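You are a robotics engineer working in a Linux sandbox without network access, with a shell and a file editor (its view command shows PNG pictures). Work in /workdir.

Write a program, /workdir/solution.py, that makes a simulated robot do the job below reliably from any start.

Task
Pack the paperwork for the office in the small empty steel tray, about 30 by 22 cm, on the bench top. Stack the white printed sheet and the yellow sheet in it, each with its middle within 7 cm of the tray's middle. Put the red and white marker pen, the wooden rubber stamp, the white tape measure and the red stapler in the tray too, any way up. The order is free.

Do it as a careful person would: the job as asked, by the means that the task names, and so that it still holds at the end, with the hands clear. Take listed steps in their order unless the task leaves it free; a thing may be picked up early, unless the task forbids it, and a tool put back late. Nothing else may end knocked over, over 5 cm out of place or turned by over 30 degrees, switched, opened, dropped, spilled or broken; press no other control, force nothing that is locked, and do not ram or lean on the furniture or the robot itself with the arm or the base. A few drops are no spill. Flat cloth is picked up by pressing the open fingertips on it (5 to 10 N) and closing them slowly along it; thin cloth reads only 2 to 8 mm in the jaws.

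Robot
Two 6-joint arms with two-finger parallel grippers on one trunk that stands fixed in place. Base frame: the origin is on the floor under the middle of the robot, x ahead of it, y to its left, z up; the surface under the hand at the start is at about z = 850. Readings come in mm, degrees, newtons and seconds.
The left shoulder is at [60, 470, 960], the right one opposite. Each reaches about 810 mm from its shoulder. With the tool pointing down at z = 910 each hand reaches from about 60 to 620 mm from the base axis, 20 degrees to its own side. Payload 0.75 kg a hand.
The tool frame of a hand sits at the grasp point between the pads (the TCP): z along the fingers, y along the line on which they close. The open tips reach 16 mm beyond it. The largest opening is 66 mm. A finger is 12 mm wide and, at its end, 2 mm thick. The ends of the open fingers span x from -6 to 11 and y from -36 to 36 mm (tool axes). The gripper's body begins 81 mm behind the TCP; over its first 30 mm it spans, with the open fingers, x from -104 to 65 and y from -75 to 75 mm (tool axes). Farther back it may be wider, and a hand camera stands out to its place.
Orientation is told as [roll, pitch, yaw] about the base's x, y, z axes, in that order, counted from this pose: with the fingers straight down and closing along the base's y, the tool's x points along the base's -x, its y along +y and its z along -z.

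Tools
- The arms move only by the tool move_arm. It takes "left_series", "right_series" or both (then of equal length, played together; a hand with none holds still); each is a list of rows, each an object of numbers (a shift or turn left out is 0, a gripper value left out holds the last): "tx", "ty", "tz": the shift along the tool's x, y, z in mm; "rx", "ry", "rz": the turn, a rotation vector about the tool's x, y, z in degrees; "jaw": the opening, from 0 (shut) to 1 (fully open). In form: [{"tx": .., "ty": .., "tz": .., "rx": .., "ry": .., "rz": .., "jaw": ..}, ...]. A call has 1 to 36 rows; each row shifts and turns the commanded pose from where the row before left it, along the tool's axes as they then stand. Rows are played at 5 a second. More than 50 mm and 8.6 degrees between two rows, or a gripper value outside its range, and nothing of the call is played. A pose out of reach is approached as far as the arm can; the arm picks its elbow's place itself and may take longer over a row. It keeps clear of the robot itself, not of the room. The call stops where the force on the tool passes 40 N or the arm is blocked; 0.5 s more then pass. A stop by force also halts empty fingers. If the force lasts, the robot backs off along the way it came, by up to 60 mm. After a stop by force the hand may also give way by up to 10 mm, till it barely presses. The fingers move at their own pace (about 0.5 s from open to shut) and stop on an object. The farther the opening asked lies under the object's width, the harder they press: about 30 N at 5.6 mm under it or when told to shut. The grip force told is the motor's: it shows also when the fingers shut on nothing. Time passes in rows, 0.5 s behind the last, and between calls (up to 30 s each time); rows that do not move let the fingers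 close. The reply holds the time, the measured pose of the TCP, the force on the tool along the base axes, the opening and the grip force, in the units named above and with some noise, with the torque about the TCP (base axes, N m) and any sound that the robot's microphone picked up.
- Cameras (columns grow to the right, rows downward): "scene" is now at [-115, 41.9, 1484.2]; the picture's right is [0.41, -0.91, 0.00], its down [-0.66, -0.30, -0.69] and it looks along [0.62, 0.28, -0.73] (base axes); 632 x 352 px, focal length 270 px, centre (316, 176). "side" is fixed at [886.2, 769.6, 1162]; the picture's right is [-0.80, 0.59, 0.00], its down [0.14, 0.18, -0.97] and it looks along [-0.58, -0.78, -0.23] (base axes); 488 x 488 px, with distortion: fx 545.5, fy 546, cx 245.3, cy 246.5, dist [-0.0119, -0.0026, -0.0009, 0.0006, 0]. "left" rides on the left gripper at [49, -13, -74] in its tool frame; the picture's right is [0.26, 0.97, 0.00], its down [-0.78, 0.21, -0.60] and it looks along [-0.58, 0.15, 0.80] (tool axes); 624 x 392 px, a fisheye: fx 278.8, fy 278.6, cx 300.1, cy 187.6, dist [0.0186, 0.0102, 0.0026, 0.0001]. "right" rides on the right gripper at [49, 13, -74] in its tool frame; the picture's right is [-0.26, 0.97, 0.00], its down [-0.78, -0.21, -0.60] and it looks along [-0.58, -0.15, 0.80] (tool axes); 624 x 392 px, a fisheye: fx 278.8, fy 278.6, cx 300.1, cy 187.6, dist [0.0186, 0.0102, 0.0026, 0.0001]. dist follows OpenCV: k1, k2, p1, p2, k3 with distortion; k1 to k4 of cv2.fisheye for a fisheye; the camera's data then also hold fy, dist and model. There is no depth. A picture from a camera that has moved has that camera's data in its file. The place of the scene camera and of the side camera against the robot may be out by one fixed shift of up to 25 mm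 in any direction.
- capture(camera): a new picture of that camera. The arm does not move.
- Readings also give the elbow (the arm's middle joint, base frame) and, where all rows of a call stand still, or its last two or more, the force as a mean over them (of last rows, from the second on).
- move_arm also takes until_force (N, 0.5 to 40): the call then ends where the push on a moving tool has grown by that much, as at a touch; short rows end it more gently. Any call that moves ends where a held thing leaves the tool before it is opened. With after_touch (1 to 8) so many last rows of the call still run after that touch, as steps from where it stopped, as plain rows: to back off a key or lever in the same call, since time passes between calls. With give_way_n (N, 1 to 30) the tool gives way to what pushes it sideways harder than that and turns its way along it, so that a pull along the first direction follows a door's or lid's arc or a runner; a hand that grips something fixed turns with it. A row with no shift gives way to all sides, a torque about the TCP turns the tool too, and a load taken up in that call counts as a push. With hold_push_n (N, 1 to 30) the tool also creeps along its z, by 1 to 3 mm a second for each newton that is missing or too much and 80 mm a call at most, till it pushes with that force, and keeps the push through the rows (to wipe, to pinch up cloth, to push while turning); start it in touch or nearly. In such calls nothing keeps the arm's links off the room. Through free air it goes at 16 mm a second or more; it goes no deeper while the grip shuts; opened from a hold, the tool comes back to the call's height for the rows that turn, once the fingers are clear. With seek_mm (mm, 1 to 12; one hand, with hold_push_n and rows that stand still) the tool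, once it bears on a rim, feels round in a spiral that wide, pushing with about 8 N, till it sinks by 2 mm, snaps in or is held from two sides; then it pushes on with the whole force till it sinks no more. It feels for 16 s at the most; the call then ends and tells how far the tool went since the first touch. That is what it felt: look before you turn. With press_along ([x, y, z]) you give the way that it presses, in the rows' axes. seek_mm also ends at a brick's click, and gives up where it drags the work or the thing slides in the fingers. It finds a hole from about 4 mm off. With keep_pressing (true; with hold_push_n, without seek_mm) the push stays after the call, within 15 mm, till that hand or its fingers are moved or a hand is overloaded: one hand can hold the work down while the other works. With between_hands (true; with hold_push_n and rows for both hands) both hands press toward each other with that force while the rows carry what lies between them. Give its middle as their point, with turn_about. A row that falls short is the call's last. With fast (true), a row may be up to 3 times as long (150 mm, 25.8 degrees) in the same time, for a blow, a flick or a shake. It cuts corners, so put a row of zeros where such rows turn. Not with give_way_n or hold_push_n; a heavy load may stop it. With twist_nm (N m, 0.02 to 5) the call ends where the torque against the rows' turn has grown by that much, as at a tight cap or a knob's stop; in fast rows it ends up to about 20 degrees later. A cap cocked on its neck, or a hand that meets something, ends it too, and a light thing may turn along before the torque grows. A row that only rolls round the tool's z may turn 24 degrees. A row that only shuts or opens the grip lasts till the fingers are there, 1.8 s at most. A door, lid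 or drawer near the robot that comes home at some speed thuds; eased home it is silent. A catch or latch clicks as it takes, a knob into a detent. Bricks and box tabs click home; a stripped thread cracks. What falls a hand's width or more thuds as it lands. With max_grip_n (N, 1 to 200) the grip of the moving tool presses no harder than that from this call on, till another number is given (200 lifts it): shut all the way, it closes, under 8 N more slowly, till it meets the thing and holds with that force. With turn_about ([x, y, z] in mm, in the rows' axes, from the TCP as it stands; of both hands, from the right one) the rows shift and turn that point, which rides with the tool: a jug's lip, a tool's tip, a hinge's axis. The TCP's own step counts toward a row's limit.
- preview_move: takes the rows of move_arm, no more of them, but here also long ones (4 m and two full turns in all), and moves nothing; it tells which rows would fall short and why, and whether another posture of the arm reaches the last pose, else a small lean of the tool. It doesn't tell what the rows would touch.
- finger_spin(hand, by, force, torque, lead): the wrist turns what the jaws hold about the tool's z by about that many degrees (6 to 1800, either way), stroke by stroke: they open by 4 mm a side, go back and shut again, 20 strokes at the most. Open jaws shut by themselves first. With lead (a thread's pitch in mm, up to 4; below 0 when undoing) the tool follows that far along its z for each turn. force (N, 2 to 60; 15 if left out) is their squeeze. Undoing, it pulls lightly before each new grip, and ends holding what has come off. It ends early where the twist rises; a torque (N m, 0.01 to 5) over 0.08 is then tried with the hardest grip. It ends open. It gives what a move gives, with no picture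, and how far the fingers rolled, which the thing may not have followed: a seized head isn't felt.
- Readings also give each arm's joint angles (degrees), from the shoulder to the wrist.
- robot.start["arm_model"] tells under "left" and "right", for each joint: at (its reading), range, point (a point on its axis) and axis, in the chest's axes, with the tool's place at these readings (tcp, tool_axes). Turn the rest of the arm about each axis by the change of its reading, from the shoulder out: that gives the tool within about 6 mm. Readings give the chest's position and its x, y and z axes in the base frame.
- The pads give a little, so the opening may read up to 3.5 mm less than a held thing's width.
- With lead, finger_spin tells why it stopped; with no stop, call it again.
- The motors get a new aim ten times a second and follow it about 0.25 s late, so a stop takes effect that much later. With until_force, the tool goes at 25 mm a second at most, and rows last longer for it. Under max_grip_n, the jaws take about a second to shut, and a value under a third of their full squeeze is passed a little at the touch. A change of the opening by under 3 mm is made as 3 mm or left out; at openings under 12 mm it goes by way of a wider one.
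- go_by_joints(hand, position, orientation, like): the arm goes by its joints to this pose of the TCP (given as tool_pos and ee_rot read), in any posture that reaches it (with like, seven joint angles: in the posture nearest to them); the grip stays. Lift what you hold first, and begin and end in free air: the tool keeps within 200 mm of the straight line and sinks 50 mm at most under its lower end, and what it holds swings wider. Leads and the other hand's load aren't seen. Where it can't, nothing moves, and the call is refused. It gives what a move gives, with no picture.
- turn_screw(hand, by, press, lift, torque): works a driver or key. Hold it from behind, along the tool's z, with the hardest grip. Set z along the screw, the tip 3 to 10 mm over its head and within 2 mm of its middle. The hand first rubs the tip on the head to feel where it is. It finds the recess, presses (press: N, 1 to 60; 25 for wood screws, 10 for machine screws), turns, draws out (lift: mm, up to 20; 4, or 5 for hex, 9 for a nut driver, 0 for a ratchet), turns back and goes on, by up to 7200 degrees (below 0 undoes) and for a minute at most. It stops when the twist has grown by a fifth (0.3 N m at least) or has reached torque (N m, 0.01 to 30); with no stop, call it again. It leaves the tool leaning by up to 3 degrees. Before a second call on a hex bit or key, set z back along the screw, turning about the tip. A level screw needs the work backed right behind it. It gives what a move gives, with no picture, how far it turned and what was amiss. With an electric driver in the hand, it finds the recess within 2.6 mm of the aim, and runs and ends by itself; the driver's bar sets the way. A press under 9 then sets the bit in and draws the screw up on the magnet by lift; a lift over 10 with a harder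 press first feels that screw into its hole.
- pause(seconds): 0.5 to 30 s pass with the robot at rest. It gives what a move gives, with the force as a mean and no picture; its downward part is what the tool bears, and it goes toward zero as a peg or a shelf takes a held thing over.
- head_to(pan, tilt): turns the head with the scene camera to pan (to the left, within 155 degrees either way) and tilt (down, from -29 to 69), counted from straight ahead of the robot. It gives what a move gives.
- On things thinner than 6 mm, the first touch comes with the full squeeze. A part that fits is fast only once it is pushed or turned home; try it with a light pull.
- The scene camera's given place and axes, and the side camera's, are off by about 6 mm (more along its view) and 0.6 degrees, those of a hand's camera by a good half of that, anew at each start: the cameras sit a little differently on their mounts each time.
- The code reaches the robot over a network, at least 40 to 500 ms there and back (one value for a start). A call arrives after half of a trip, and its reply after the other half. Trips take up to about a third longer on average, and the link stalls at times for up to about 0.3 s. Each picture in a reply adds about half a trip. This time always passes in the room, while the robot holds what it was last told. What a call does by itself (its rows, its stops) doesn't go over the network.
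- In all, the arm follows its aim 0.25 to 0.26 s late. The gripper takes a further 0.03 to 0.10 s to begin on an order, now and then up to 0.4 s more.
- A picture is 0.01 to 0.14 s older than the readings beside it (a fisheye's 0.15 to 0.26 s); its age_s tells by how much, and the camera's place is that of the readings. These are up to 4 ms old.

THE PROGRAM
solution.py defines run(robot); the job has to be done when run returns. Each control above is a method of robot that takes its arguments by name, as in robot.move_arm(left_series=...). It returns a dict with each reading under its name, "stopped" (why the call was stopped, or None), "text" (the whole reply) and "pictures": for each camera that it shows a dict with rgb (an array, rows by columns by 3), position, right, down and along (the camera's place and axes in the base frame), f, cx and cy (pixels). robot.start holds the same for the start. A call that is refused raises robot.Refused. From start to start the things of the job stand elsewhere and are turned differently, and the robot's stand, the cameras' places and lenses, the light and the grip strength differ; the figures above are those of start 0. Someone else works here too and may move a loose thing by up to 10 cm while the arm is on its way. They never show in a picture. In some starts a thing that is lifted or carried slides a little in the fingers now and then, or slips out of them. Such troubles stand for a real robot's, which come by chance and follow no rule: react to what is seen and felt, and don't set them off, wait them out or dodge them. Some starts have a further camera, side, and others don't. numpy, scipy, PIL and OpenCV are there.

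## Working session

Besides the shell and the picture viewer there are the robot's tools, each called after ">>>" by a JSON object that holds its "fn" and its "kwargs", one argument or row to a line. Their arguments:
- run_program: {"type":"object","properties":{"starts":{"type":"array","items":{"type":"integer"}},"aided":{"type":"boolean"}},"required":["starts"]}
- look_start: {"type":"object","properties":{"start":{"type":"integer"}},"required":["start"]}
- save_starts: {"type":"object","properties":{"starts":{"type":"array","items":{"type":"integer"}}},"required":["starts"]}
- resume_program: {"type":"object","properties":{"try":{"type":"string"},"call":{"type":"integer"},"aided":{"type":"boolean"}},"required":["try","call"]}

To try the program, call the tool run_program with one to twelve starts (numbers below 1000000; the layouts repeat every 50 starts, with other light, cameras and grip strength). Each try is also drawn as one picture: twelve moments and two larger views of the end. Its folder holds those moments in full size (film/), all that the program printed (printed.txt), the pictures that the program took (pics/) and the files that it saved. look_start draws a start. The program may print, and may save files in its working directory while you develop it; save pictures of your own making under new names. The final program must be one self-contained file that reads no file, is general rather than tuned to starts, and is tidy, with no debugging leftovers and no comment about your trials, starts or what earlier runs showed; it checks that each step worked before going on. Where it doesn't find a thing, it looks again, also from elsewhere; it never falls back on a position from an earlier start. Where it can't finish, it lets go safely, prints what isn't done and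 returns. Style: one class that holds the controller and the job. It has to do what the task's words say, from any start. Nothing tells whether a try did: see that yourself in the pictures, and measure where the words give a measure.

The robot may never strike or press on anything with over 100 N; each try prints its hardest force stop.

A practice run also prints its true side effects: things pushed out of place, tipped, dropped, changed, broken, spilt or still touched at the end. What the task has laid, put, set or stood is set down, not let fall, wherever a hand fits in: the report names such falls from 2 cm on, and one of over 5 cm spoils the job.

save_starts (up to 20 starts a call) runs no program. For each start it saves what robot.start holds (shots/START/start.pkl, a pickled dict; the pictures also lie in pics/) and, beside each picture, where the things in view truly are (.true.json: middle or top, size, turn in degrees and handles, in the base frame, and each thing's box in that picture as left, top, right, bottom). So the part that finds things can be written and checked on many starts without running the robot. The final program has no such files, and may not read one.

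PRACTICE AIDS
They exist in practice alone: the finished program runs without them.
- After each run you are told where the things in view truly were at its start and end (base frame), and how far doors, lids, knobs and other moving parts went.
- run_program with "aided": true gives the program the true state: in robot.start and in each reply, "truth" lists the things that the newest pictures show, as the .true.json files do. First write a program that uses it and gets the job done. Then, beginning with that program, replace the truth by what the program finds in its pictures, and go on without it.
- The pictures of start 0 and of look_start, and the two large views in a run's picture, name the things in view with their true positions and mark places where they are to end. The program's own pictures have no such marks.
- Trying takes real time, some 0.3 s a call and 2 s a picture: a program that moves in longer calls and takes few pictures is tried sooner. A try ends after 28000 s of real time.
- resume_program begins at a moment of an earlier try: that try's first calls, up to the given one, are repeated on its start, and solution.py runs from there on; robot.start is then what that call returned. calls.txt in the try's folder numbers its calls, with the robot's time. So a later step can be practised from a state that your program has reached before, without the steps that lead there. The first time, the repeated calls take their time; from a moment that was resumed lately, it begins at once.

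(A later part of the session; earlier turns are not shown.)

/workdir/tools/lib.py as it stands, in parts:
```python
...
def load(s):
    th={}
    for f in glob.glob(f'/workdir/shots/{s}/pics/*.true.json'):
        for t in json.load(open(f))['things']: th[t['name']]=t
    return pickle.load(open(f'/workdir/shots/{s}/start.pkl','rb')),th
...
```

```bash
cd /workdir && cat src/00_head.py src/10_motion.py
```

```text
"""Packs two sheets, a marker, a stamp, a tape measure and a stapler into the steel tray.

Lengths are in mm, angles in degrees and places in the robot's base frame, unless noted.
"""
from contextlib import suppress
from functools import lru_cache
from itertools import combinations, product
from types import SimpleNamespace

import cv2
import numpy as np
from scipy import ndimage
from scipy.spatial.transform import Rotation

BENCH, UP = 850.0, np.array([0.0, 0.0, 1.0])
HANDS = ("left", "right")

# The arms. Joints: waist, shoulder, elbow, forearm roll, wrist pitch, wrist roll.
SIDE = {"left": -1, "right": 1}
SHOULDER = {hand: np.array([60.0, -470.0 * SIDE[hand], 960.0]) for hand in HANDS}
UPPER_ARM, FOREARM, HAND_LENGTH, ARM_BEND = 305.85, 300.0, 199.75, 11.23
JOINT_LOW = np.array([-60, -60, 22, -150, 10, -171])
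JOINT_HIGH = np.array([100, 67, 165, 150, 120, 171])
JOINT_SPARE = 2.8
JOINT_FRICTION = np.array([0.1, 0.85, 0.7, 0.1, 0.5, 0.3])
JOINT_STIFFNESS = np.array([4600.0, 4000.0])  # N mm per degree, shoulder and elbow
FULL_OPENING = 66.0
FINGER = np.array([(x, y, z) for xs, thickness, z in (((-3, 8), 3, 16), ((-36, 29), 24, -48), ((-36, 29), 24, -58))
                   for x in xs for y in (0, thickness)], float)
PARKED = np.array([-8.0, -12.0, 96.0, 0.0, 96.0, 0.0])
SURVEY = np.array([
    [0, -12, 88, 0, 108, 0], [20, 0, 100, -20, 58, 30], [58, 5, 72, -8, 104, 10], [50, 10, 84, 22, 66, -110],
    [32, 18, 60, -18, 94, -85], [28, 32, 50, 15, 112, -10], [52, 20, 60, 18, 94, 85], [8, 12, 66, 15, 96, 95],
    [-18, 28, 48, 0, 70, 168], [-2, 38, 42, -8, 50, 165], [12, 26, 50, 12, 76, 150], [22, 38, 42, 8, 50, 160],
    [32, 26, 50, -10, 72, 168], [44, 36, 44, 10, 56, 155]], float)
# The rest of the hand, as balls in the tool's axes: rail, camera, bracket and wrist.
BODY = np.array([(x, y, -84, 13) for x in (-14, 14) for y in range(-66, 67, 22)]
                + [(x, y, -74, 11) for x in (40, 56) for y in (-13, 13)]
                + [(x, y, z, 15) for x, z in ((-92, -103), (-68, -113), (-92, -122)) for y in (-24, 0, 24)]
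                + [(0, 0, z, 40) for z in (-130, -165, -200)], float)
PAD = np.array([2.5, 0.0, 5.0])
TRAVEL_HEIGHT, HOVER, CARRY_GAP = BENCH + 150, 70.0, 18.0
EASY_REACH, FULL_REACH = 575.0, 594.0  # from shoulder to wrist
SHEET_HOVER, SHEET_SPREAD, SHEET_LEEWAY = 155.0, 60.0, 62.0
SHEET_PRESS = 12.0  # N
ATTEMPTS, NEARBY = 8, 170.0

# Calibration: how far joint offsets and camera mounts are expected to be out, for hand cameras and the head's.
OFFSET_SPREAD = {True: [1, 0.3, 0.4, 4, 2, 2, 3, 3, 3, 0.3, 0.3, 0.3], False: [1] * 6 + [15, 15, 15, 0.7, 0.7, 0.7]}
SLACK_SPREAD = [0.6, 0.6, 0.6, 0.08, 0.08, 0.08]
PIXEL_SHIFT = 0.5

# The map of the bench.
CELL, MAP_ORIGIN, MAP_SHAPE = 2.0, np.array([150.0, -650.0]), (376, 651)
LAYER, LAYERS = 5.0, 30

# The things, built of parts: colour, the axes in which the part is round, its middle, its half sizes, its pitch.
TRAY_HALF, TRAY_FLOOR = np.array([150.0, 110.0]), 3.0
PARTS = {
    "tray": [("edge", "", (149, 0, 44), (2.5, 102, 1), 0), ("edge", "", (-149, 0, 44), (2.5, 102, 1), 0),
             ("edge", "", (0, 109, 44), (142, 2.5, 1), 0), ("edge", "", (0, -109, 44), (142, 2.5, 1), 0)],
    "sheet": [("white", "", (0, 0, 0), (105, 74, 0), 0)],
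    "print": [("ink", "", (0, 0, 10), (88, 60, 0), 0)],
    "dye": [("yellow", "", (0, 0, 15), (98, 72, 0), 0)],
    "stapler": [("red", "", (0, 0, 46), (68, 15.5, 8), 7), ("dark", "", (0, 0, 5), (74, 18, 5), 0)],
    "tape measure": [("dark", "xz", (0, 0, 32), (35, 15, 33), 0), ("dark", "", (0, 0, 15), (35, 15, 16), 0),
                     ("white", "xz", (0, 17, 31), (28, 1, 28), 0), ("white", "xz", (0, -17, 31), (28, 1, 28), 0),
                     ("white", "xyz", (23, 0, 59), (10, 8, 4), 40), ("dark", "", (0, -18.5, 31), (19, 0, 13), 0)],
    "stamp": [("wood", "", (0, 0, 10), (30, 15, 10), 0), ("wood", "xy", (0, 0, 36), (8, 8, 16), 0),
              ("wood", "xyz", (0, 0, 61), (15.5, 15.5, 17), 0)],
    "marker": [("red", "yz", (44, 0, 9), (23.5, 9, 9), 0), ("red", "yz", (-64, 0, 9), (3.5, 8, 8), 0),
               ("white", "yz", (-21, 0, 9), (39.5, 8, 8), 0)]}
SHEETS = ("white sheet", "yellow sheet")
SOLIDS = ("tape measure", "marker", "stapler", "stamp")
ITEMS = SHEETS + SOLIDS
# The ways a thing can lie, as roll and pitch.
ATTITUDES = {kind: [(0, 0)] for kind in PARTS} | {
    "stamp": [(0, 0), (90, 0)], "stapler": [(0, 0), (90, 0), (-90, 0)], "tape measure": [(0, 0), (90, 0)]}
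GOOD_MATCH = {"tray": 0.38, "sheet": 0.5, "print": 0.3, "dye": 0.62,
              "marker": 0.55, "stamp": 0.55, "stapler": 0.5, "tape measure": 0.45}
YELLOW_TINT = 0.2
GUESSES = dict.fromkeys(PARTS, 1) | {"marker": 6, "stamp": 6, "stapler": 3, "tape measure": 25}
# Where a thing can be gripped: point, the axis along which the fingers close (None for any), width, penalty.
GRIPS = {
    "sheet": [((x, y, 0), 0, 6, (x / 16) ** 2 + (y / 14) ** 2)
              for x, y in [*product((0, -15, 15, -30, 30), (0, -15, 15)), (0, -45), (0, 45), (-65, 0), (65, 0)]],
    "marker": [((x, 0, 9), 1, 17, abs(x) / 12) for x in (0, -15, 15, -35, 35)],
    "stamp": [((0, 0, 60), None, 31, 0)],
    "stapler": [((x, 0, 41 - x / 8), 1, 33, ((x - 5) / 22) ** 2) for x in (5, -15, 25, -40, 50)]
    + [((25, 0, 26), 2, 52, 0)],
    "tape measure": [((0, 0, 42), 1, 34, 0), ((0, 0, 53), 1, 34, 1), ((-16, 0, 48), 1, 34, 2), ((16, 0, 48), 1, 34, 2),
                     ((0, 0, 51), 0, FULL_OPENING, 10)]}


class Packer:
    """The controller and the job."""

    def __init__(self, robot):
        self.robot = robot
        self.reply = robot.start
        self.offsets = {camera: np.zeros(12) for camera in HANDS + ("scene",)}
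        self.aim = {hand: self.read_pose(hand) for hand in HANDS}
        self.goal = {hand: self.joints(hand) for hand in HANDS}
        self.lead, self.trim = ({hand: np.zeros(6) for hand in HANDS} for _ in range(2))
        self.things, self.ground, self.front = {}, np.zeros(MAP_SHAPE), np.inf
        self.mount = {}
        for hand in HANDS:
            place, axes = self.read_pose(hand)
            picture = robot.start["pictures"][hand]
            self.mount[hand] = (axes.T @ (picture["position"] - place), axes.T @ self.picture_axes(picture))

    # ------------------------------------------------------------------ kinematics

    @staticmethod
    def turn(axis, degrees):
        """Rotation matrices about x, y or z, for one angle or an array of them."""
        angle = np.radians(degrees)
        k = "xyz".index(axis)
        i, j = (k + 1) % 3, (k + 2) % 3
        matrix = np.zeros(np.shape(angle) + (3, 3))
        matrix[..., k, k] = 1
        matrix[..., i, i] = matrix[..., j, j] = np.cos(angle)
        matrix[..., j, i] = np.sin(angle)
        matrix[..., i, j] = -np.sin(angle)
        return matrix

    @staticmethod
    def twist(vector):
        return Rotation.from_rotvec(vector, degrees=True).as_matrix()

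    @staticmethod
    def untwist(matrix):
        return Rotation.from_matrix(matrix).as_rotvec(degrees=True)

    def forward(self, hand, joints):
        """The tool's place and axes at these joint angles."""
        q, side = np.moveaxis(np.asarray(joints, float), -1, 0), SIDE[hand]
        waist = self.turn("z", side * q[0])
        upper = waist @ self.turn("y", q[1] + ARM_BEND)
        lower = waist @ self.turn("y", q[1] + q[2])
        axes = lower @ self.turn("z", side * q[3]) @ self.turn("y", q[4]) @ self.turn("z", side * q[5])
        place = SHOULDER[hand] + upper[..., 2] * UPPER_ARM + lower[..., 2] * FOREARM + axes[..., 2] * HAND_LENGTH
        return place, axes

    def inverse(self, hand, place, axes):
        """Joint angles for tool poses, and whether each pose is within reach."""
        side = SIDE[hand]
        x, y, z = np.moveaxis(place - axes[..., 2] * HAND_LENGTH - SHOULDER[hand], -1, 0)
        cosine = (x * x + y * y + z * z - UPPER_ARM ** 2 - FOREARM ** 2) / (2 * UPPER_ARM * FOREARM)
        bend = np.arccos(np.clip(cosine, -1, 1))
        lean = np.arctan2(np.hypot(x, y), z) - np.arctan2(FOREARM * np.sin(bend), UPPER_ARM + FOREARM * np.cos(bend))
        waist, lean, bend = np.degrees([np.arctan2(y, x), lean, bend])
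        wrist = np.swapaxes(self.turn("z", waist) @ self.turn("y", lean + bend), -1, -2) @ axes
        joints = np.stack([
            side * waist, lean - ARM_BEND, bend + ARM_BEND,
            side * np.degrees(np.arctan2(wrist[..., 1, 2], wrist[..., 0, 2])),
            np.degrees(np.arccos(np.clip(wrist[..., 2, 2], -1, 1))),
            side * np.degrees(np.arctan2(wrist[..., 2, 1], -wrist[..., 2, 0]))], -1)
        read = joints - self.offsets[hand][:6]
        return joints, ((read >= JOINT_LOW) & (read <= JOINT_HIGH)).all(-1)

    # ------------------------------------------------------------------ readings

    def read_pose(self, hand):
        """The tool's pose as the motors tell it."""
        turned = Rotation.from_euler("xyz", self.reply[hand + "_ee_rot"], degrees=True).as_matrix()
        return np.array(self.reply[hand + "_tool_pos"], float), turned @ self.turn("y", 180)

    def read_joints(self, hand):
        return np.delete(np.array(self.reply[hand + "_joint angles"], float), 2)

    def joints(self, hand):
        return self.read_joints(hand) + self.offsets[hand][:6]

    def pose(self, hand):
        """The tool's pose, corrected by the calibration."""
        return self.forward(hand, self.joints(hand))

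    def opening(self, hand):
        return self.reply[hand + "_width"]

    # ------------------------------------------------------------------ motion

    def went_through(self, hand):
        """Whether the last call ran to its end; after a stop, moves count from where the arm is."""
        if self.reply["stopped"]:
            self.aim[hand], self.goal[hand], self.lead[hand] = self.read_pose(hand), self.joints(hand), np.zeros(6)
        return not self.reply["stopped"]

    def play(self, hand, rows):
        """Plays rows; False if the robot refused or stopped them."""
        for first in range(0, len(rows), 36):
            try:
                self.reply = self.robot.move_arm(**{hand + "_series": rows[first:first + 36]})
            except self.robot.Refused:
                self.reply = dict(self.reply, stopped="refused")
            if not self.went_through(hand):
                return False
        return True

    def anchor(self, hand):
        """In free air: states the aim absolutely, as rows that fall short leave the robot counting from elsewhere."""
        place, axes = self.aim[hand]
        angles = Rotation.from_matrix(axes @ self.turn("y", 180)).as_euler("xyz", degrees=True)
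        with suppress(self.robot.Refused):
            self.reply = self.robot.go_by_joints(hand=hand, position=place.tolist(), orientation=angles.tolist(),
                                                 like=list(self.reply[hand + "_joint angles"]))
            self.went_through(hand)

    def take_up_lag(self, hand):
        """In free air: counts from where the arm really is, so that the next move makes up for its lag."""
        self.trim[hand] += self.goal[hand] - self.joints(hand)
        self.goal[hand] = self.joints(hand)

    def follow(self, hand, path):
        """Moves through a list of joint angles, aiming ahead of each joint by what its friction holds back."""
        rows = []
        for joints in path:
            self.lead[hand] = np.clip(self.lead[hand] + (joints - self.goal[hand]) / 0.3, -1, 1)
            self.goal[hand] = joints
            ahead = self.lead[hand] * JOINT_FRICTION + self.trim[hand]
            aim = np.clip(joints - self.offsets[hand][:6] + ahead, JOINT_LOW - JOINT_SPARE, JOINT_HIGH + JOINT_SPARE)
            place, axes = self.forward(hand, aim)
            last_place, last_axes = self.aim[hand]
            swing = self.untwist(last_axes.T @ axes)
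            parts = int(max(np.linalg.norm(place - last_place) / 49, np.linalg.norm(swing) / 8.5)) + 1
            for part in range(parts):
                shift = (last_axes @ self.twist(swing * part / parts)).T @ (place - last_place)
                rows.append(dict(zip(("tx", "ty", "tz", "rx", "ry", "rz"), (np.r_[shift, swing] / parts).tolist())))
            self.aim[hand] = place, axes
        return self.play(hand, rows)

    @staticmethod
    def ease(steps):
        """Shares of a way that takes so many steps at full speed, with a gentle start and end."""
        count = int(np.ceil(steps)) + 2
        speed = np.minimum(np.minimum(np.arange(1, count + 1), np.arange(count, 0, -1) - 0.5), 3)
        return np.cumsum(speed) / speed.sum()

    def even_path(self, hand, stations):
        """A path through a list of joint angles along which the tool moves at an even pace."""
        corners = [self.goal[hand], *stations]
        path = np.concatenate([np.linspace(a, b, 6) for a, b in zip(corners, corners[1:])])
        places, axes = self.forward(hand, path)
        turns = np.linalg.norm(self.untwist(np.swapaxes(axes[:-1], 1, 2) @ axes[1:]), axis=1)
        steps = np.r_[0, np.cumsum(np.maximum(np.linalg.norm(np.diff(places, axis=0), axis=1) / 40, turns / 7.8))]
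        moments = self.ease(steps[-1]) * steps[-1]
        return np.array([np.interp(moments, steps, angles) for angles in path.T]).T

    def hop(self, hand, joints):
        """Goes to these joint angles first up and then down.

        Where shoulder and elbow of a stretched arm turn opposite ways, their friction reads as a large force.
        """
        top = joints.copy()
        top[1:3] = np.minimum(self.goal[hand], joints)[1:3] - 2
        for way, station in ((-1, top), (1, joints)):
            self.lead[hand][1:3] = way
            if not self.follow(hand, self.even_path(hand, [station])):
                return False
        return True

    def pass_along(self, hand, path):
        """Follows a path through free air, hopping on after a stop unless the arm is blocked or its load is gone."""
        moving, opening = True, self.opening(hand)
        for _ in range(6):
            if moving and self.follow(hand, path):
                return True
            if "blocked" in self.reply["stopped"] or self.opening(hand) < opening / 2:
                break
            if moving:
                path = path[min(abs(path - self.goal[hand]).sum(1).argmin() + 3, len(path) - 1):]
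            moving = self.hop(hand, path[0])
        return False

    def lifted(self, hand, joints):
        """These joint angles with the shoulder raised until the whole hand is at travelling height."""
        tries = joints - np.outer(np.arange(0, 40, 0.5), np.eye(6)[1])
        places, axes = self.forward(hand, tries)
        balls = self.hand_balls(FULL_OPENING)
        return tries[np.argmax((places[:, 2:] + axes[:, 2] @ balls[:, :3].T - balls[:, 3]).min(1) > TRAVEL_HEIGHT)]

    def travel(self, hand, joints):
        """Goes up, over and down to these joint angles, with the other arm out of the way."""
        other = HANDS[hand == "left"]
        if abs(self.goal[other] - PARKED).max() > 10 and joints is not PARKED:
            self.travel(other, PARKED)
        self.trim[hand] = np.zeros(6)
        if self.goal[hand][2] < min(42, joints[2] - 8):
            self.hop(hand, self.goal[hand] + (50 - self.goal[hand][2]) * np.array([0, -0.7, 1, 0, -0.3, 0]))
        stations = [self.lifted(hand, station) for station in np.linspace(self.goal[hand], joints, 9)]
        return self.pass_along(hand, self.even_path(hand, stations + [joints]))

    def line_to(self, hand, place, axes, step):
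        """Moves the tool along a straight line, as far as it reaches."""
        start, start_axes = self.forward(hand, self.goal[hand])
        swing = self.untwist(start_axes.T @ axes)
        shares = self.ease(max(np.linalg.norm(place - start) / step, np.linalg.norm(swing) / 6))[:, None]
        path, reached = self.inverse(hand, start + shares * (place - start), start_axes @ self.twist(shares * swing))
        path = path[np.logical_and.accumulate(reached)]
        return len(path) > 0 and self.follow(hand, path) and reached.all()

    def set_opening(self, hand, opening, step=FULL_OPENING):
        """Moves the fingers, by no less than the step in each row."""
        rows = max(int(abs(opening - self.opening(hand)) / step), 1)
        openings = np.linspace(self.opening(hand), opening, rows + 1)[1:]
        return self.play(hand, [{"jaw": float(np.clip(o / FULL_OPENING, 0, 1))} for o in openings])

    def press(self, hand, force):
        """Bears down with shoulder and elbow alone, so that the wrist keeps both fingertips level."""
        joints = self.goal[hand].copy()
        reach = np.linalg.norm((self.forward(hand, joints)[0] - SHOULDER[hand])[:2])
        levers = np.array([reach, reach - UPPER_ARM * np.sin(np.radians(joints[1] + ARM_BEND))])
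        joints[1:3] += force * levers / JOINT_STIFFNESS
        self.lead[hand] *= [0, 1, 1, 0, 0, 0]
        return self.follow(hand, np.linspace(self.goal[hand], joints, 4)[1:])
```

```bash
cd /workdir && cat src/55_track.py src/60_job.py src/90_run.py
```

```text
    # ------------------------------------------------------------------ keeping track of things

    @staticmethod
    def apart(first, second):
        return np.linalg.norm(first.spot - second.spot)

    def note_shift(self, name, shift):
        thing = self.things[name]
        self.things[name] = self.lay(thing.kind, thing.attitude, thing.spot + shift, thing.yaw)

    def packed(self, name):
        if name not in self.things or "tray" not in self.things:
            return False
        if name in SHEETS:
            return self.apart(self.things[name], self.things["tray"]) < SHEET_LEEWAY
        return self.tray_margin(self.things[name].spot) > 0

    def spot_in(self, name, views, near=(0, 0), reach=np.inf):
        """Looks for a thing in these views, within reach of a spot; notes a good match and returns the best."""
        def allowed(spots):
            return (np.linalg.norm(spots - near, axis=-1) < reach) & (spots[..., 0] > 200) & (spots[..., 0] < 860)

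        def on_bare_bench(spots):
            taken = [self.things[other].spot for other in ("tray",) + SHEETS if other in self.things]
            return np.all([allowed(spots)] + [np.linalg.norm(spots - spot, axis=-1) > 150 for spot in taken], 0)

        self.things.pop(name, None)
        match = self.find("sheet", views, on_bare_bench) if name in SHEETS else self.find(name, views, allowed)
        if self.good(match):
            self.things[name] = match
        elif name in SHEETS and "tray" in self.things:
            # Paper hardly stands out from the steel, but its print or its dye does.
            for kind in ("print", "dye"):
                mark = self.find(kind, views, lambda spots: allowed(spots) & (self.tray_margin(spots) > -60))
                if self.good(mark) and SHEETS[int(self.tint(mark, views) > YELLOW_TINT)] == name:
                    self.things[name] = self.lay("sheet", mark.attitude, mark.spot, mark.yaw)
        return match

    def seek_widely(self, name, views):
        """Looks for a thing all over the bench, and takes a closer look at a doubtful match."""
        match = self.spot_in(name, views)
        if match and name not in self.things:
            self.spot_in(name, self.look_around(match.spot), match.spot, NEARBY)

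    def seek(self, name, near):
        """Finds a thing anew: first around a spot, then all over the bench."""
        self.spot_in(name, self.look_around(near), near, NEARBY)
        if name not in self.things:
            self.seek_widely(name, self.survey())

    def confirm(self, name, view):
        """Whether a view shows the thing where it is thought to be; if so, its place is corrected."""
        thing = self.things[name]
        close = self.fit(thing, [view], np.degrees(np.arange(-6, 7, 2) / thing.radius), 16, 1.5, leash=50)
        loose = self.fit(thing, [view], [0], 70, 2.0, leash=500)
        if not self.good(close, 0.8) or self.apart(close, thing) > 12 or self.apart(loose, thing) > 28:
            return False
        self.things[name] = close
        return True

    def off_centre(self, thing, view):
        """By how much a gripped thing with red parts lies along its length from where it should."""
        shifts, errors = np.arange(-60, 61, 10), []
        for shift in shifts:
            drawing = np.zeros_like(view.clear)
            for colour, points in self.shape(thing.kind, 10):
                if colour == "red":
                    pixels = self.project(view, thing.place + (points + (shift, 0, 0)) @ thing.axes.T)
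                    cv2.fillConvexPoly(drawing, cv2.convexHull(np.int32(pixels)), 1)
            errors.append(500 + np.count_nonzero((drawing != (self.colours(view)["red"] > 100)) * view.clear))
        return abs(shifts[np.argmin(errors * (1 + (shifts / 50) ** 2))])

    def tray_moved(self, view):
        """Whether the tray has been moved; if so, notes the new place of it and of what it holds."""
        old = self.things["tray"]
        in_place = self.confirm("tray", view)
        self.things["tray"] = old
        if in_place:
            return False
        views = [view, self.look("scene")]
        new = self.refine(self.fit(old, views, range(-24, 25, 2), 111, 3.0), views)
        if not self.good(new, 0.8) or new.score < self.refine(old, views).score + 0.1:
            return False
        for name in filter(self.packed, ITEMS):
            self.note_shift(name, new.spot - old.spot)
        self.things["tray"] = new
        return True

    def take_stock(self):
        """Surveys the bench, calibrates, finds the tray and what is not in it yet, and maps all else."""
        views = self.survey()
        if not self.calibrate(views):
            return
        wanted = [name for name in ITEMS if not self.packed(name)]
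        self.things = {name: self.things[name] for name in ITEMS if name not in wanted}
        for name in ["tray"] + wanted:
            self.seek_widely(name, views)
        found = [self.things[name] for name in wanted if name in self.things]
        sheets = [thing for thing in found if thing.kind == "sheet"]
        if len(sheets) == len(SHEETS):
            self.things.update(zip(SHEETS, sorted(sheets, key=lambda sheet: self.tint(sheet, views))))
        if found and "tray" in self.things:
            self.front = min(self.front, *(self.surface(thing)[:, 0].min() for thing in found))
            self.ground = self.map_ground(views)

    # ------------------------------------------------------------------ handling

    def approach(self, plan, sure):
        """Goes over a thing and corrects the grasp by a picture; False if that belies a place that is not sure."""
        hand, thing = plan.hand, self.things[plan.name]
        above = self.raised(hand, plan.place, plan.axes, plan.hover)
        if not self.travel(hand, self.inverse(hand, above, plan.axes)[0]):
            return False
        self.anchor(hand)
        self.set_opening(hand, plan.opening)
        if not self.confirm(plan.name, self.look(hand)):
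            return sure
        seen = self.things[plan.name]
        spin = self.turn("z", seen.yaw - thing.yaw)
        plan.place, plan.axes = seen.place + spin @ (plan.place - thing.place), spin @ plan.axes
        return True

    def lower_to(self, hand, place, axes, leeway):
        """Comes down to a pose in stages, making up for the arm's lag; False if held up by more than the leeway."""
        for rise, step in ((22, 14), (0, 7)):
            self.take_up_lag(hand)
            for _ in range(2):
                if self.line_to(hand, self.raised(hand, place, axes, rise), axes, step):
                    break
            if self.pose(hand)[0][2] > place[2] + rise + leeway:
                return False
        return True

    def slide_on(self, plan):
        """Slides the fingers, tips first, over the tapering top of a thing whose body is too wide for them."""
        top = self.things[plan.name].axes[:, 2]
        return (self.lower_to(plan.hand, plan.place + 22 * top, plan.axes, 12)
                and self.line_to(plan.hand, plan.place - 18 * top, plan.axes, 4))

    def rub(self, hand, opening):
        """Presses the fingertips on a sheet and slowly moves them together or apart."""
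        for _ in range(3):
            self.press(hand, SHEET_PRESS)
            if self.set_opening(hand, opening, step=3.4):
                break
        self.press(hand, -SHEET_PRESS)

    def holds(self, plan):
        least, most = (0.5, 8) if plan.flat else (0.6 * plan.width, plan.width + 15)
        return least < self.opening(plan.hand) < most

    def take(self, plan):
        """Comes down on a thing and pinches or grips it; returns whether it is held as planned."""
        hand, too_wide = plan.hand, plan.width == FULL_OPENING
        if not (self.slide_on(plan) if too_wide else self.lower_to(hand, plan.place, plan.axes, 12)):
            return False
        if plan.flat:
            self.rub(hand, 0)
            return self.holds(plan)
        self.set_opening(hand, plan.width - 4, step=6)
        self.set_opening(hand, 0)
        return self.holds(plan) and self.off_centre(self.things[plan.name], self.look(hand)) <= 30

    def haul(self, plan):
        """Slides the held thing a little toward the shoulder, by the freest way."""
        inward = (SHOULDER[plan.hand] - plan.place) * (1, 1, 0)
        angles = np.arange(-45, 46, 15)
        steps = 22 * self.turn("z", angles) @ inward / np.linalg.norm(inward) / np.cos(np.radians(angles))[:, None]
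        gaps = [self.clearance(plan.field, plan.place + n * steps, plan.axes[None], plan.balls) for n in (1, 2)]
        step = steps[np.argmax(np.min(gaps, 0, initial=30) - abs(angles) / 8)]
        self.line_to(plan.hand, plan.place, plan.axes, 7)
        plan.place = plan.place + step
        self.note_shift(plan.name, step[:2])
        self.line_to(plan.hand, plan.place, plan.axes, 4)

    def lift(self, plan):
        """Lifts the held thing to the start of its route; if it is too far out for the shoulder, draws it nearer."""
        hand = plan.hand
        for _ in range(7):
            shoulder = self.joints(hand)[1]
            self.line_to(hand, *self.forward(hand, plan.route[0]), 14)
            if not self.holds(plan):
                break
            if self.joints(hand)[1] < plan.route[0][1] + 2.5:
                self.take_up_lag(hand)
                return True
            if self.joints(hand)[1] > shoulder - 1.5:
                self.haul(plan)
                route = self.route(plan)
                plan.route = plan.route if route is None else route
        return False

    def turn_back(self, plan):
        passed = abs(plan.route - self.goal[plan.hand]).sum(1).argmin()
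        self.pass_along(plan.hand, self.even_path(plan.hand, plan.route[passed::-1]))

    def deliver(self, plan):
        """Carries the held thing along its route and lowers it, to another spot if the tray has been moved."""
        hand = plan.hand
        for _ in range(3):
            if not (self.lift(plan) and self.pass_along(hand, plan.route[1:]) and self.holds(plan)):
                break
            if not (plan.in_tray and self.tray_moved(self.look(hand))):
                return self.lower_to(hand, plan.end_place, plan.end_axes, 25) and self.holds(plan)
            self.turn_back(plan)
            amended = self.plan_for(plan.name, [plan])
            if amended is None:
                break
            vars(plan).update(vars(amended))
        return False

    def let_go(self, plan):
        """Opens the fingers, smoothing out a sheet with them, and withdraws upward."""
        hand = plan.hand
        if plan.flat and self.holds(plan):
            self.rub(hand, SHEET_SPREAD)
        else:
            self.set_opening(hand, max(plan.width, self.opening(hand)) + 18, step=5.5)
        place, axes = self.pose(hand)
        self.line_to(hand, self.raised(hand, place, axes, plan.hover), axes, 14)
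        self.set_opening(hand, FULL_OPENING)

    def check_delivery(self, plan):
        """Looks where a thing that has been set down really lies; if it is hidden, it counts as where it was let go."""
        name, thing, view = plan.name, self.things[plan.name], self.look(plan.hand)
        self.things[name] = laid = self.lay(thing.kind, thing.attitude, plan.end_spot, plan.end_yaw)
        if plan.in_tray:
            self.tray_moved(view)
        if plan.flat:
            self.spot_in(name, [view], laid.spot, 130)
        if not (self.packed(name) if plan.flat else self.confirm(name, view)):
            self.spot_in(name, [view] + self.look_around(laid.spot), laid.spot, 130)
        self.things.setdefault(name, laid)

    def transfer(self, plan):
        """Takes a thing and sets it down as planned (True), or else where it was; then finds out where it is."""
        hand = plan.hand
        taken = self.take(plan)
        delivered = taken and self.deliver(plan)
        if taken and not delivered and self.holds(plan):
            self.turn_back(plan)
            self.lower_to(hand, plan.place, plan.axes, np.inf)
        spot = self.pose(hand)[0][:2]
        self.let_go(plan)
        if delivered:
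            self.check_delivery(plan)
        else:
            self.seek(plan.name, spot)
        return delivered

    # ------------------------------------------------------------------ the job

    def pack(self, name):
        """Sets one thing down in the tray, trying other grasps where one fails."""
        tried, sure, set_down = [], False, True
        for _ in range(ATTEMPTS):
            if not {name, "tray"} <= set(self.things) or (self.packed(name) and set_down):
                return
            thing, plan = self.things[name], self.plan(name, tried)
            if plan is None:
                return
            if self.approach(plan, sure):
                tried.append((plan.hand, plan.place, plan.axes))
                set_down, sure = self.transfer(plan), False
            else:
                self.seek(name, thing.spot)
                sure = name in self.things and self.apart(self.things[name], thing) < 30

    def do_job(self):
        self.take_stock()
        for group in (SHEETS, SOLIDS):
            for name in group:
                self.pack(name)
            if not all(map(self.packed, group)):
                self.take_stock()
                for name in group:
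                    self.pack(name)
        for hand in HANDS:
            self.travel(hand, PARKED)
        left_out = [name for name in ITEMS if not self.packed(name)]
        print("Not in the tray: " + ", ".join(left_out) if left_out else "Everything is in the tray.")


def run(robot):
    Packer(robot).do_job()
```

```bash
cd /workdir && cat src/50_plan.py
```

```text
    # ------------------------------------------------------------------ planning

    def tray_margin(self, points):
        """How far points lie inside the tray's walls; negative outside."""
        tray = self.things["tray"]
        return (TRAY_HALF - abs((points[..., :2] - tray.spot) @ tray.axes[:2, :2])).min(-1)

    @staticmethod
    def raised(hand, places, axes, rise, limit=FULL_REACH):
        """Where the tool comes from or goes to: above these places, in the plane of its pads, and within reach."""
        way = UP - axes[..., 2:, 1] * axes[..., 1]
        low = places - axes[..., 2] * HAND_LENGTH - SHOULDER[hand]
        high = low + rise * way / way[..., 2:]
        limit = np.maximum(np.linalg.norm(low, axis=-1, keepdims=True) + rise / 100, limit)
        share = np.sqrt(limit ** 2 - high[..., 2:] ** 2) / np.linalg.norm(high[..., :2], axis=-1, keepdims=True)
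        return places + high - low - high * (1, 1, 0) * np.maximum(1 - share, 0)

    def strain(self, hand, places, axes, hover):
        """A penalty for poses near the arm's limits; infinite where the pose or the way to it is out of reach."""
        joints, reached = self.inverse(hand, np.stack([places, self.raised(hand, places, axes, hover)]), axes)
        read = joints - self.offsets[hand][:6]
        spare = np.minimum(read - JOINT_LOW, JOINT_HIGH - read).min((0, -1))
        penalty = (np.maximum(46 - joints[0, ..., 2], 0) / 8) ** 2 + np.maximum(6 - spare, 0) / 2
        return np.where(reached.all(0), penalty, np.inf)

    def crowding(self, hand, field, places, axes, balls, wanted):
        """A penalty for coming nearer to obstacles than wanted, at these poses or on the way to them."""
        way = [self.raised(hand, places, axes, rise) for rise in (0, 20, 45)]
        gap = np.min([self.clearance(field, stage, axes, balls) for stage in way], 0)
        return 4 * (1 - np.clip(gap / wanted, 0, 1)) ** 2 + 3 * np.maximum(4 - gap, 0)

    def grasps(self, hand, thing, field, others):
        """The better ways for a hand to take a thing."""
        flexible = thing.kind in ("stapler", "tape measure") and thing.attitude == (0, 0)
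        leans = np.array(list(product(range(-60, 61, 5), range(-40, 41, 8) if flexible else [0],
                                      (0, -10, 10, -20, 20) if flexible else [0])))
        turns = self.turn("z", leans[:, 2]) @ self.turn("x", leans[:, 1]) @ self.turn("y", 180 + leans[:, 0])
        flat = thing.kind == "sheet"
        hover = SHEET_HOVER if flat else HOVER
        awkward = (leans[:, 0] / (20 if flat else 30)) ** 2 + abs(leans) @ (0, 1 / 5, 1 / 7)
        floor = BENCH + TRAY_FLOOR * (self.tray_margin(thing.spot) > 0) + (1 if flat else 3)
        options = []
        for point, closing, width, penalty in GRIPS[thing.kind]:
            if closing is None:
                headings = np.arange(0, 360, 15)
            elif abs(thing.axes[2, closing]) < 0.3:
                headings = np.degrees(np.arctan2(*thing.axes[1::-1, closing])) + np.array([90, -90])
            else:
                continue
            axes = (self.turn("z", headings)[:, None] @ turns).reshape(-1, 3, 3)
            places = thing.place + thing.axes @ point - axes @ PAD
            opening = min(width + 30, FULL_OPENING)
            balls = self.hand_balls(opening)
            places[:, 2] = np.maximum(places[:, 2], floor - (axes[:, 2] @ balls[balls[:, 3] == 0, :3].T).min(1))
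            costs = penalty + np.tile(awkward, len(headings)) + self.strain(hand, places, axes, hover)
            if width == FULL_OPENING:
                costs[axes[..., 2] @ thing.axes[:, 2] > -0.3] = np.inf
            keep = np.flatnonzero(np.isfinite(costs))
            costs[keep] += (self.crowding(hand, field, places[keep], axes[keep], balls, 9)
                            + self.crowding(hand, others, places[keep], axes[keep], balls, 20))
            options += [SimpleNamespace(hand=hand, place=places[n], axes=axes[n], width=width, opening=opening,
                                        flat=flat, hover=hover, cost=costs[n], lean=leans[n % len(leans)])
                        for n in keep]
        options.sort(key=lambda grasp: grasp.cost)
        return [grasp for pitch in set(leans[:, 0]) for grasp in [g for g in options if g.lean[0] == pitch][:3]]

    def resting_places(self, thing, in_tray):
        """Spots, turns about the vertical and penalties for setting a thing down in the tray or else beside it."""
        tray = self.things["tray"]
        if in_tray:
            step = 8 if thing.kind == "sheet" else 14
            spots = tray.spot + step * np.array(list(product(range(-9, 10), range(-6, 7)))) @ tray.axes[:2, :2].T
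        else:
            spots = np.array(list(product(self.front + np.arange(10, 280, 18), tray.spot[1] - np.arange(130, 400, 18))))
        yaws = np.add.outer((0, 180), range(-12, 13, 4)).ravel() if thing.kind == "sheet" else np.arange(0, 360, 15)
        turns = np.tile(tray.yaw + yaws - thing.yaw, len(spots))
        spots = spots.repeat(len(yaws), 0)
        rim = cv2.convexHull(np.float32(self.surface(thing)[:, :2] - thing.spot))[:, 0]
        rims = spots[:, None] + rim @ self.turn("z", -turns)[:, :2, :2]
        reach = spots - SHOULDER["left"][:2]
        distance, from_middle = np.linalg.norm([reach, spots - tray.spot], axis=2)
        if in_tray:
            keep = self.tray_margin(rims).min(1) > 10
            if thing.kind == "sheet":
                costs = (from_middle / 30) ** 2
            else:
                costs = (900 - np.linalg.norm(spots - SHOULDER["right"][:2], axis=1)) / 250
                costs += abs(self.tray_margin(spots) - 75) / 40
            if thing.kind in ("marker", "stamp"):
                # Light things roll or topple off the crease that pinching leaves across the middle of a sheet.
                costs += np.clip(100 - abs((spots - tray.spot) @ tray.axes[:2, 0]), 0, 60) / 20
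        else:
            keep = (rims[..., 0].min(1) > self.front - 15) & (from_middle < self.apart(thing, tray) - 30)
            across = np.sin(np.radians(thing.yaw + turns) - np.arctan2(reach[:, 1], reach[:, 0]))
            costs = 7 + np.maximum(distance - 550, 0) / 40 * (1 + 2 * across ** 2)
        return spots[keep], turns[keep], costs[keep]

    def route(self, plan):
        """The lowest free way from the grasp to the release that keeps the thing level, as joint angles, or None."""
        hand, ends = plan.hand, ((plan.place, plan.axes), (plan.end_place, plan.end_axes))
        rolls = [self.inverse(hand, *end)[0] @ (1, 0, 0, 0, 0, -1) * SIDE[hand] for end in ends]
        turn = plan.turn + 360 * round((rolls[1] - rolls[0] - plan.turn) / 360)
        for rise in [SHEET_HOVER] if plan.flat else [30, 48, 66, 84, 102, 130]:
            start, end = (self.raised(hand, place, axes, rise, limit) - axes[:, 2] * HAND_LENGTH
                          for (place, axes), limit in zip(ends, (EASY_REACH, FULL_REACH)))
            shares = np.r_[0, self.ease(np.linalg.norm(end - start) / 26 + abs(turn) / 8)]
            axes = self.turn("z", shares * turn) @ plan.axes
            places = start + shares[:, None] * (end - start) + axes[..., 2] * HAND_LENGTH
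            joints, reached = self.inverse(hand, places, axes)
            if (reached.all() and abs(np.diff(joints, axis=0)).max() < 40
                    and self.clearance(plan.field, places, axes, plan.balls).min() > CARRY_GAP):
                return joints
        return None

    def plan_for(self, name, grasps):
        """The best way to bring a thing by one of these grasps into the tray, or else nearer to it; or None."""
        thing, field = self.things[name], self.distances(without=name)
        resting = {in_tray: self.resting_places(thing, in_tray) for in_tray in (True, False)}
        best, bound = None, 60
        for grasp, in_tray in product(sorted(grasps, key=lambda grasp: grasp.cost), resting):
            hand, (spots, turns, costs) = grasp.hand, resting[in_tray]
            spins, foot = self.turn("z", turns), np.r_[thing.spot, BENCH]
            places = np.insert(spots, 2, BENCH + TRAY_FLOOR * in_tray, axis=1) + spins @ (grasp.place - foot)
            axes = spins @ grasp.axes
            roll = self.inverse(hand, places, axes)[0][:, 5] - self.inverse(hand, grasp.place, grasp.axes)[0][5]
            costs = costs + grasp.cost + self.strain(hand, places, axes, grasp.hover) + abs(roll) / 150
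            keep = np.flatnonzero(costs < bound)
            load = np.insert((self.surface(thing, 22) - grasp.place) @ grasp.axes, 3, 0, axis=1)
            balls = np.r_[self.hand_balls(grasp.width + 18), load]
            costs[keep] += self.crowding(hand, field, places[keep], axes[keep], balls, 20)
            for n in keep[np.argsort(costs[keep])[:12]]:
                if costs[n] >= bound:
                    break
                plan = SimpleNamespace(**dict(
                    vars(grasp), end_place=places[n], end_axes=axes[n], end_spot=spots[n], end_yaw=thing.yaw + turns[n],
                    turn=turns[n], in_tray=in_tray, field=field, balls=balls, name=name))
                plan.route = self.route(plan)
                if plan.route is not None:
                    best, bound = plan, costs[n]
        return best

    def plan(self, name, tried):
        """The best plan for a thing among all grasps, with those like the ones tried counting as worse."""
        fields = self.distances(), self.distances(without=name)
        grasps = [grasp for hand in HANDS for grasp in self.grasps(hand, self.things[name], *fields)]
        for grasp, (hand, place, axes) in product(grasps, tried):
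            if grasp.hand == hand and np.linalg.norm(grasp.place - place) < 20:
                grasp.cost += max(1.5 - np.linalg.norm(self.untwist(axes.T @ grasp.axes)) / 20, 0)
        return self.plan_for(name, grasps)
```

```bash
cd /workdir && ls runs/029_start62/pics | grep -E "^1[01]" | grep png; cat tools/vw.py | head -30; python3 tools/vw.py 3 0.8 029_start62 109-122
```

```text
104_left.png
109_left.png
118_left.png
import sys; sys.path.insert(0,'/workdir/tools')
from lib import *
cols=int(sys.argv[1]);sc=float(sys.argv[2]);ims=[]
for a in sys.argv[3:]:
    if 'start' in a: V=pickle.load(open(f'/workdir/runs/{a}/data.pkl','rb')).get('views') or sum([pickle.load(open(f,'rb')) for f in sorted(__import__('glob').glob(f'/workdir/runs/{a}/views*.pkl'))],[]);r=a;continue
    lo,_,hi=a.partition('-')
    for i in range(int(lo),int(hi or lo)+1):
        im=V[i]['rgb'];f=sc*392/max(im.shape[0],392);im=cv2.resize(im,None,fx=f,fy=f,interpolation=cv2.INTER_AREA if f<1 else cv2.INTER_CUBIC);cv2.putText(im,f'{r[9:]}:{i}',(3,14),0,0.5,(0,255,0),1);ims.append(im)
mont(ims,cols)Traceback (most recent call last):
  File "/workdir/tools/vw.py", line 8, in <module>
    im=V[i]['rgb'];f=sc*392/max(im.shape[0],392);im=cv2.resize(im,None,fx=f,fy=f,interpolation=cv2.INTER_AREA if f<1 else cv2.INTER_CUBIC);cv2.putText(im,f'{r[9:]}:{i}',(3,14),0,0.5,(0,255,0),1);ims.append(im)
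       ~^^^
IndexError: list index out of range
```

```bash
cd /workdir && python3 tools/vw.py 2 1.0 029_start62 35-40; cat runs/029_start62/printed.txt | head
```

```text
Everything is in the tray.
```

View /workdir/view/m.png

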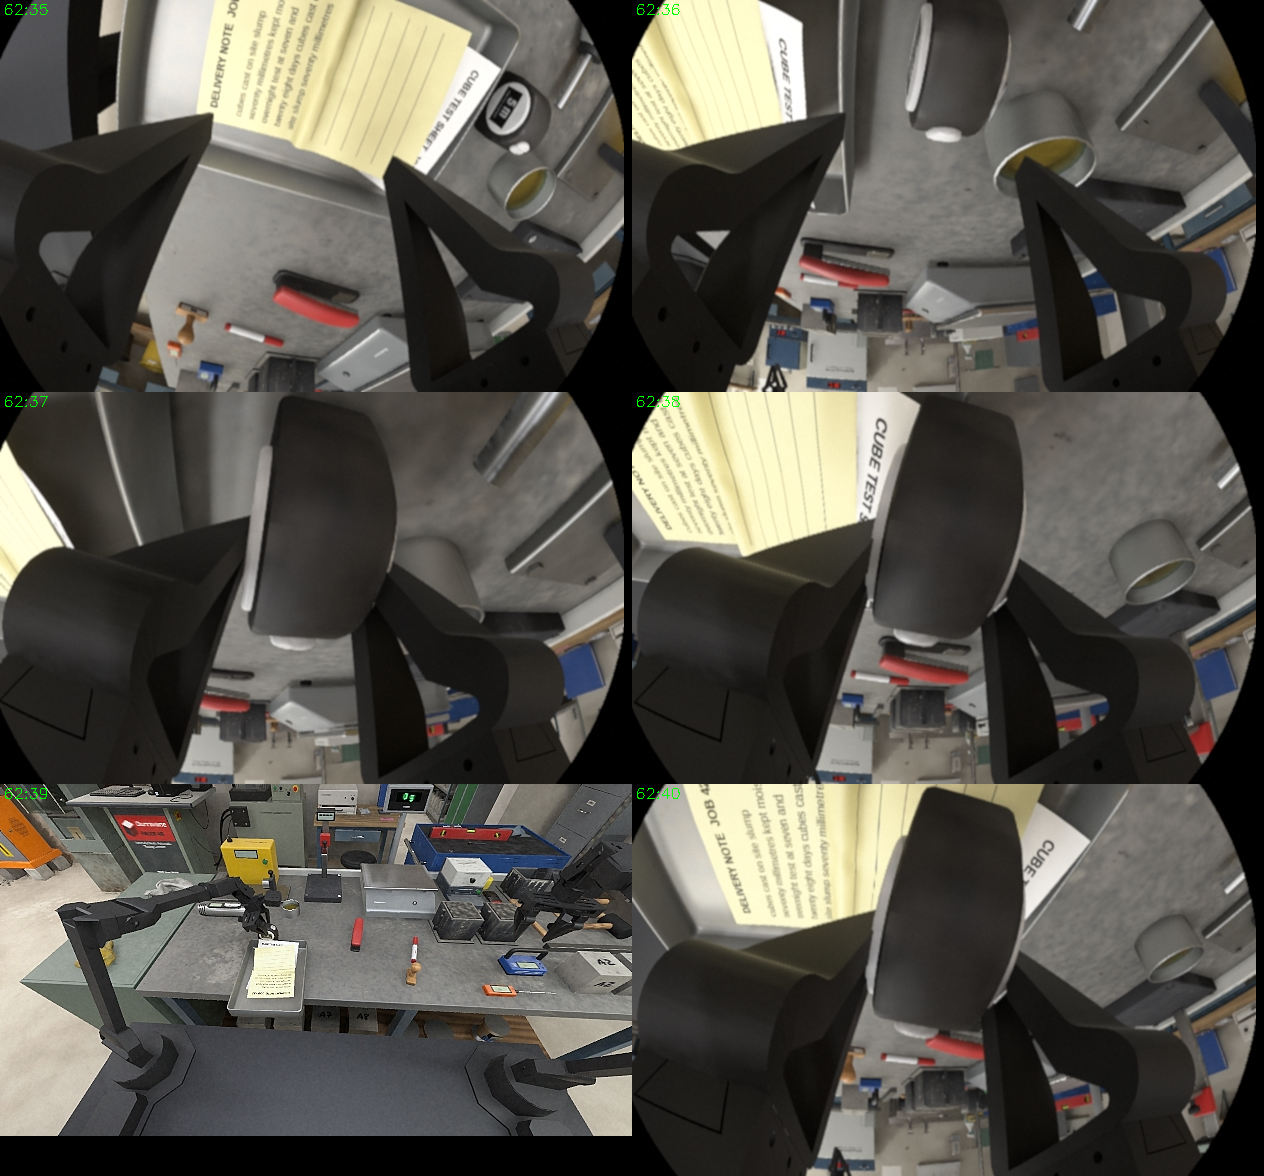

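```bash
cd /workdir && python3 - <<'E'
import pickle,numpy as np
np.set_printoptions(precision=1,suppress=True,linewidth=160)
d=pickle.load(open('runs/029_start62/data.pkl','rb'))
print({k:type(v) for k,v in d.items()})
for k in d:
    v=d[k]
    if isinstance(v,list): print(k,len(v),str(v[0])[:300])
E
cat tools/devtail.py | head -120; cat tools/job.py
```

```text
{'offsets': <class 'dict'>, 'mount': <class 'dict'>, 'history': <class 'list'>, 'moves': <class 'list'>, 'world': <class 'dict'>}
history 7 (63, {'tray': namespace(kind='tray', attitude=(0, 0), spot=array([436., 200.]), yaw=np.float64(359.68628591179777), parts=[('edge', array([[ 146.5, -102. ,   43. ],
       [ 146.5, -102. ,   45. ],
       [ 146.5,  102. ,   43. ],
       [ 146.5,  102. ,   45. ],
       [ 151.5, -102. ,   43. ],
   
moves 134 (1, 'left', 13, array([ -8.1, -12.9,  96.7,   0. ,  95.5,  -0.3]), array([59.6,  8.8, 72.8,  0. , 99.2, 59.6]), array([ -9.1, -11.6,  96.6,   0.9,  95.5,  -1.2]), [13.5, 1.4, 7.3], True, None, (array([ 349. ,  511.1, 1098.1]), array([[-1. , -0.1,  0. ],
       [-0.1,  1. ,  0. ],
       [-0. ,  0. ,

import pickle, time
np.set_printoptions(precision=2,suppress=True,linewidth=200)
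class Tap:
    def __init__(s,robot):
        s.r=robot;s.start=robot.start;s.Refused=robot.Refused;s.truth={};s.n=0;s.busy=None;s.upd(robot.start)
    def upd(s,o):
        t=o.get('truth') or []
        for x in (t['things'] if isinstance(t,dict) else t): 
            b=s.truth.get(x['name']);s.truth[x['name']]=x
            if b and 'centre' in x and x['name'] not in('stapler arm','mould of fresh concrete','concrete cube',s.busy) and not x['name'].startswith('goal') and np.linalg.norm(np.subtract(x['centre'],b['centre']))>7:
                open('log.txt','a').write(f"   >> call {s.n} MOVED {x['name']} {b['centre']} -> {x['centre']} yaw {b.get('yaw')} -> {x.get('yaw')} tilt {x.get('tilt')}\n")
    def __getattr__(s,k):
        def f(**a):
            o=getattr(s.r,k)(**a);s.upd(o);s.n+=1
            ex={a:b for a,b in o.items() if b and not a.startswith(('left','right','chest','head')) and a not in('t','text','pictures','truth','taken','stops so far') and not a.startswith('stopped ')}
            if ex: open('log.txt','a').write(f'   !! call {s.n} {k} {ex}\n')
            return o
        return f
PEEK=False
NAMES={'tray':'sample tray','white sheet':'cube test sheet','yellow sheet':'delivery note','stapler':'stapler','tape measure':'tape measure','stamp':'rubber stamp','marker':'marker pen'}
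class Dev(Packer):
    def __init__(s,robot):
        s.all=[];s.history=[];s.moves=[];super().__init__(Tap(robot));s.truth=s.robot.truth
    def note(s,*a):
        with open('log.txt','a') as f: print(f"[{s.robot.n} {s.reply['t']:.0f}s v{len(s.all)-1}]",*[round(float(x),2) if isinstance(x,(float,np.floating)) else x for x in a],file=f)
    def look(s,c):
        for u in s.all[:-36]+s.all[29:-6]:
            if not getattr(s,'stock',0): vars(u).pop('colours',None);vars(u).pop('light',None)
        v=super().look(c);v.truth=dict(s.truth);v.reply={k:x for k,x in s.reply.items() if k not in('pictures','truth','text')};v.index=len(s.all);s.all.append(v);return v
    def state(s,h,tag=''):
        p,R=s.pose(h);g,G=s.forward(h,s.goal[h])
        s.note(tag,h,'at',p.round(1),'err',(p-g).round(1),s.untwist(R@G.T).round(1),'dq',s.joints(h)-s.goal[h],'F',s.reply[h+'_contact_force'],'w',s.opening(h),s.reply[h+'_grip_force'])
    def told(s,name,m):
        if m is None: return None
        o=f'{m.spot.round(0)} yaw {m.yaw:.0f} att {m.attitude[0]} score {m.score:.2f}'
        t=s.truth.get(NAMES[name])
        if t: o+=f" | truth d {(m.spot-t['centre'][:2]).round(0)} z {t['centre'][2]} yaw {t.get('yaw')} tilt {t.get('tilt')}"+(f" open {t['lies_open']} top {t['top_z']}" if 'lies_open' in t else '')
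        return o
    def calibrate(s,views):
        r=super().calibrate(views);s.note('calibrated' if r else 'CALIBRATION False',s.offsets);return r
    def take_stock(s):
        s.stock=1;super().take_stock();s.stock=0;s.snapshot()
        for u in s.all: vars(u).pop('colours',None);vars(u).pop('light',None)
    def spot_in(s,name,*a):
        m=super().spot_in(name,*a);s.note('spot',name,name in s.things,s.told(name,s.things.get(name,m)));return m
    def tint(s,t,v):
        r=super().tint(t,v);s.note('tint',t.kind,t.score,r);return r
    def confirm(s,name,v):
        t=s.things[name];r=super().confirm(name,v)
        if not r or name!='tray': s.note('confirm' if name!='tray' else 'check',name,r,s.told(name,s.fits[-2]),'shift',s.fits[-2].spot-t.spot,s.fits[-1].spot-t.spot)
        return r
    def fit(s,*a,**k):
        m=super().fit(*a,**k);s.fits=getattr(s,'fits',[])[-1:]+[m];return m
    def off_centre(s,t,v):
        r=super().off_centre(t,v)
        if r>10: s.note('off centre',r,r<30)
        return r
    def tray_moved(s,v):
        r=super().tray_moved(v)
        if r: s.note('TRAY MOVED',s.told('tray',s.things['tray']))
        return r
    def plan(s,name,*a):
        s.history.append((s.robot.n,dict(s.things)));t=time.process_time();p=super().plan(name,*a)
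        if p: s.note('PLAN',name,p.hand,p.lean,p.cost,p.in_tray,p.end_spot.round(),round(p.turn),f'{time.process_time()-t:.0f}s')
        else: s.note('NOPLAN',name)
        return p
    def lower_to(s,h,*a):
        r=super().lower_to(h,*a);s.state(h,f'down {r}');return r
    def take(s,p):
        r=super().take(p);s.state(p.hand,f'held {r}');return r
    def haul(s,p):
        super().haul(p);s.state(p.hand,'hauled')
    def lift(s,p):
        s.robot.busy=NAMES[p.name];r=super().lift(p);s.state(p.hand,f'lifted {r}');return r
    def deliver(s,p):
        r=super().deliver(p)
        if not r: s.state(p.hand,'delivered False')
        return r
    def let_go(s,p):
        super().let_go(p);s.robot.busy=None
    def play(s,h,rows):
        cmd=s.inverse(h,*s.aim[h])[0];q0=s.read_joints(h);ok=super().play(h,rows)
        s.moves.append((s.robot.n,h,len(rows),cmd,q0,s.read_joints(h),s.reply[h+'_contact_force'],ok,s.robot.busy,s.aim[h],s.read_pose(h),s.reply['text']));return ok
    def snapshot(s):
        s.world=dict(things=dict(s.things),front=s.front,ground=s.ground,offsets=dict(s.offsets))
    def dump(s):
        keep=('camera','rgb','focal','centre','fisheye','given','joints','place','axes','truth','reply','index')
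        for i in range(0,len(s.all),40): pickle.dump([{k:getattr(v,k) for k in keep} for v in s.all[i:i+40]],open(f'views{i//40}.pkl','wb'))
        pickle.dump(dict(offsets=s.offsets,mount=s.mount,history=s.history+[(s.robot.n,s.things)],moves=s.moves,world=getattr(s,'world',None)),open('data.pkl','wb'))
def run(robot):
    d=Dev(robot)
    try: experiment(d)
    finally: d.dump()
def experiment(d):
    d.do_job()
```

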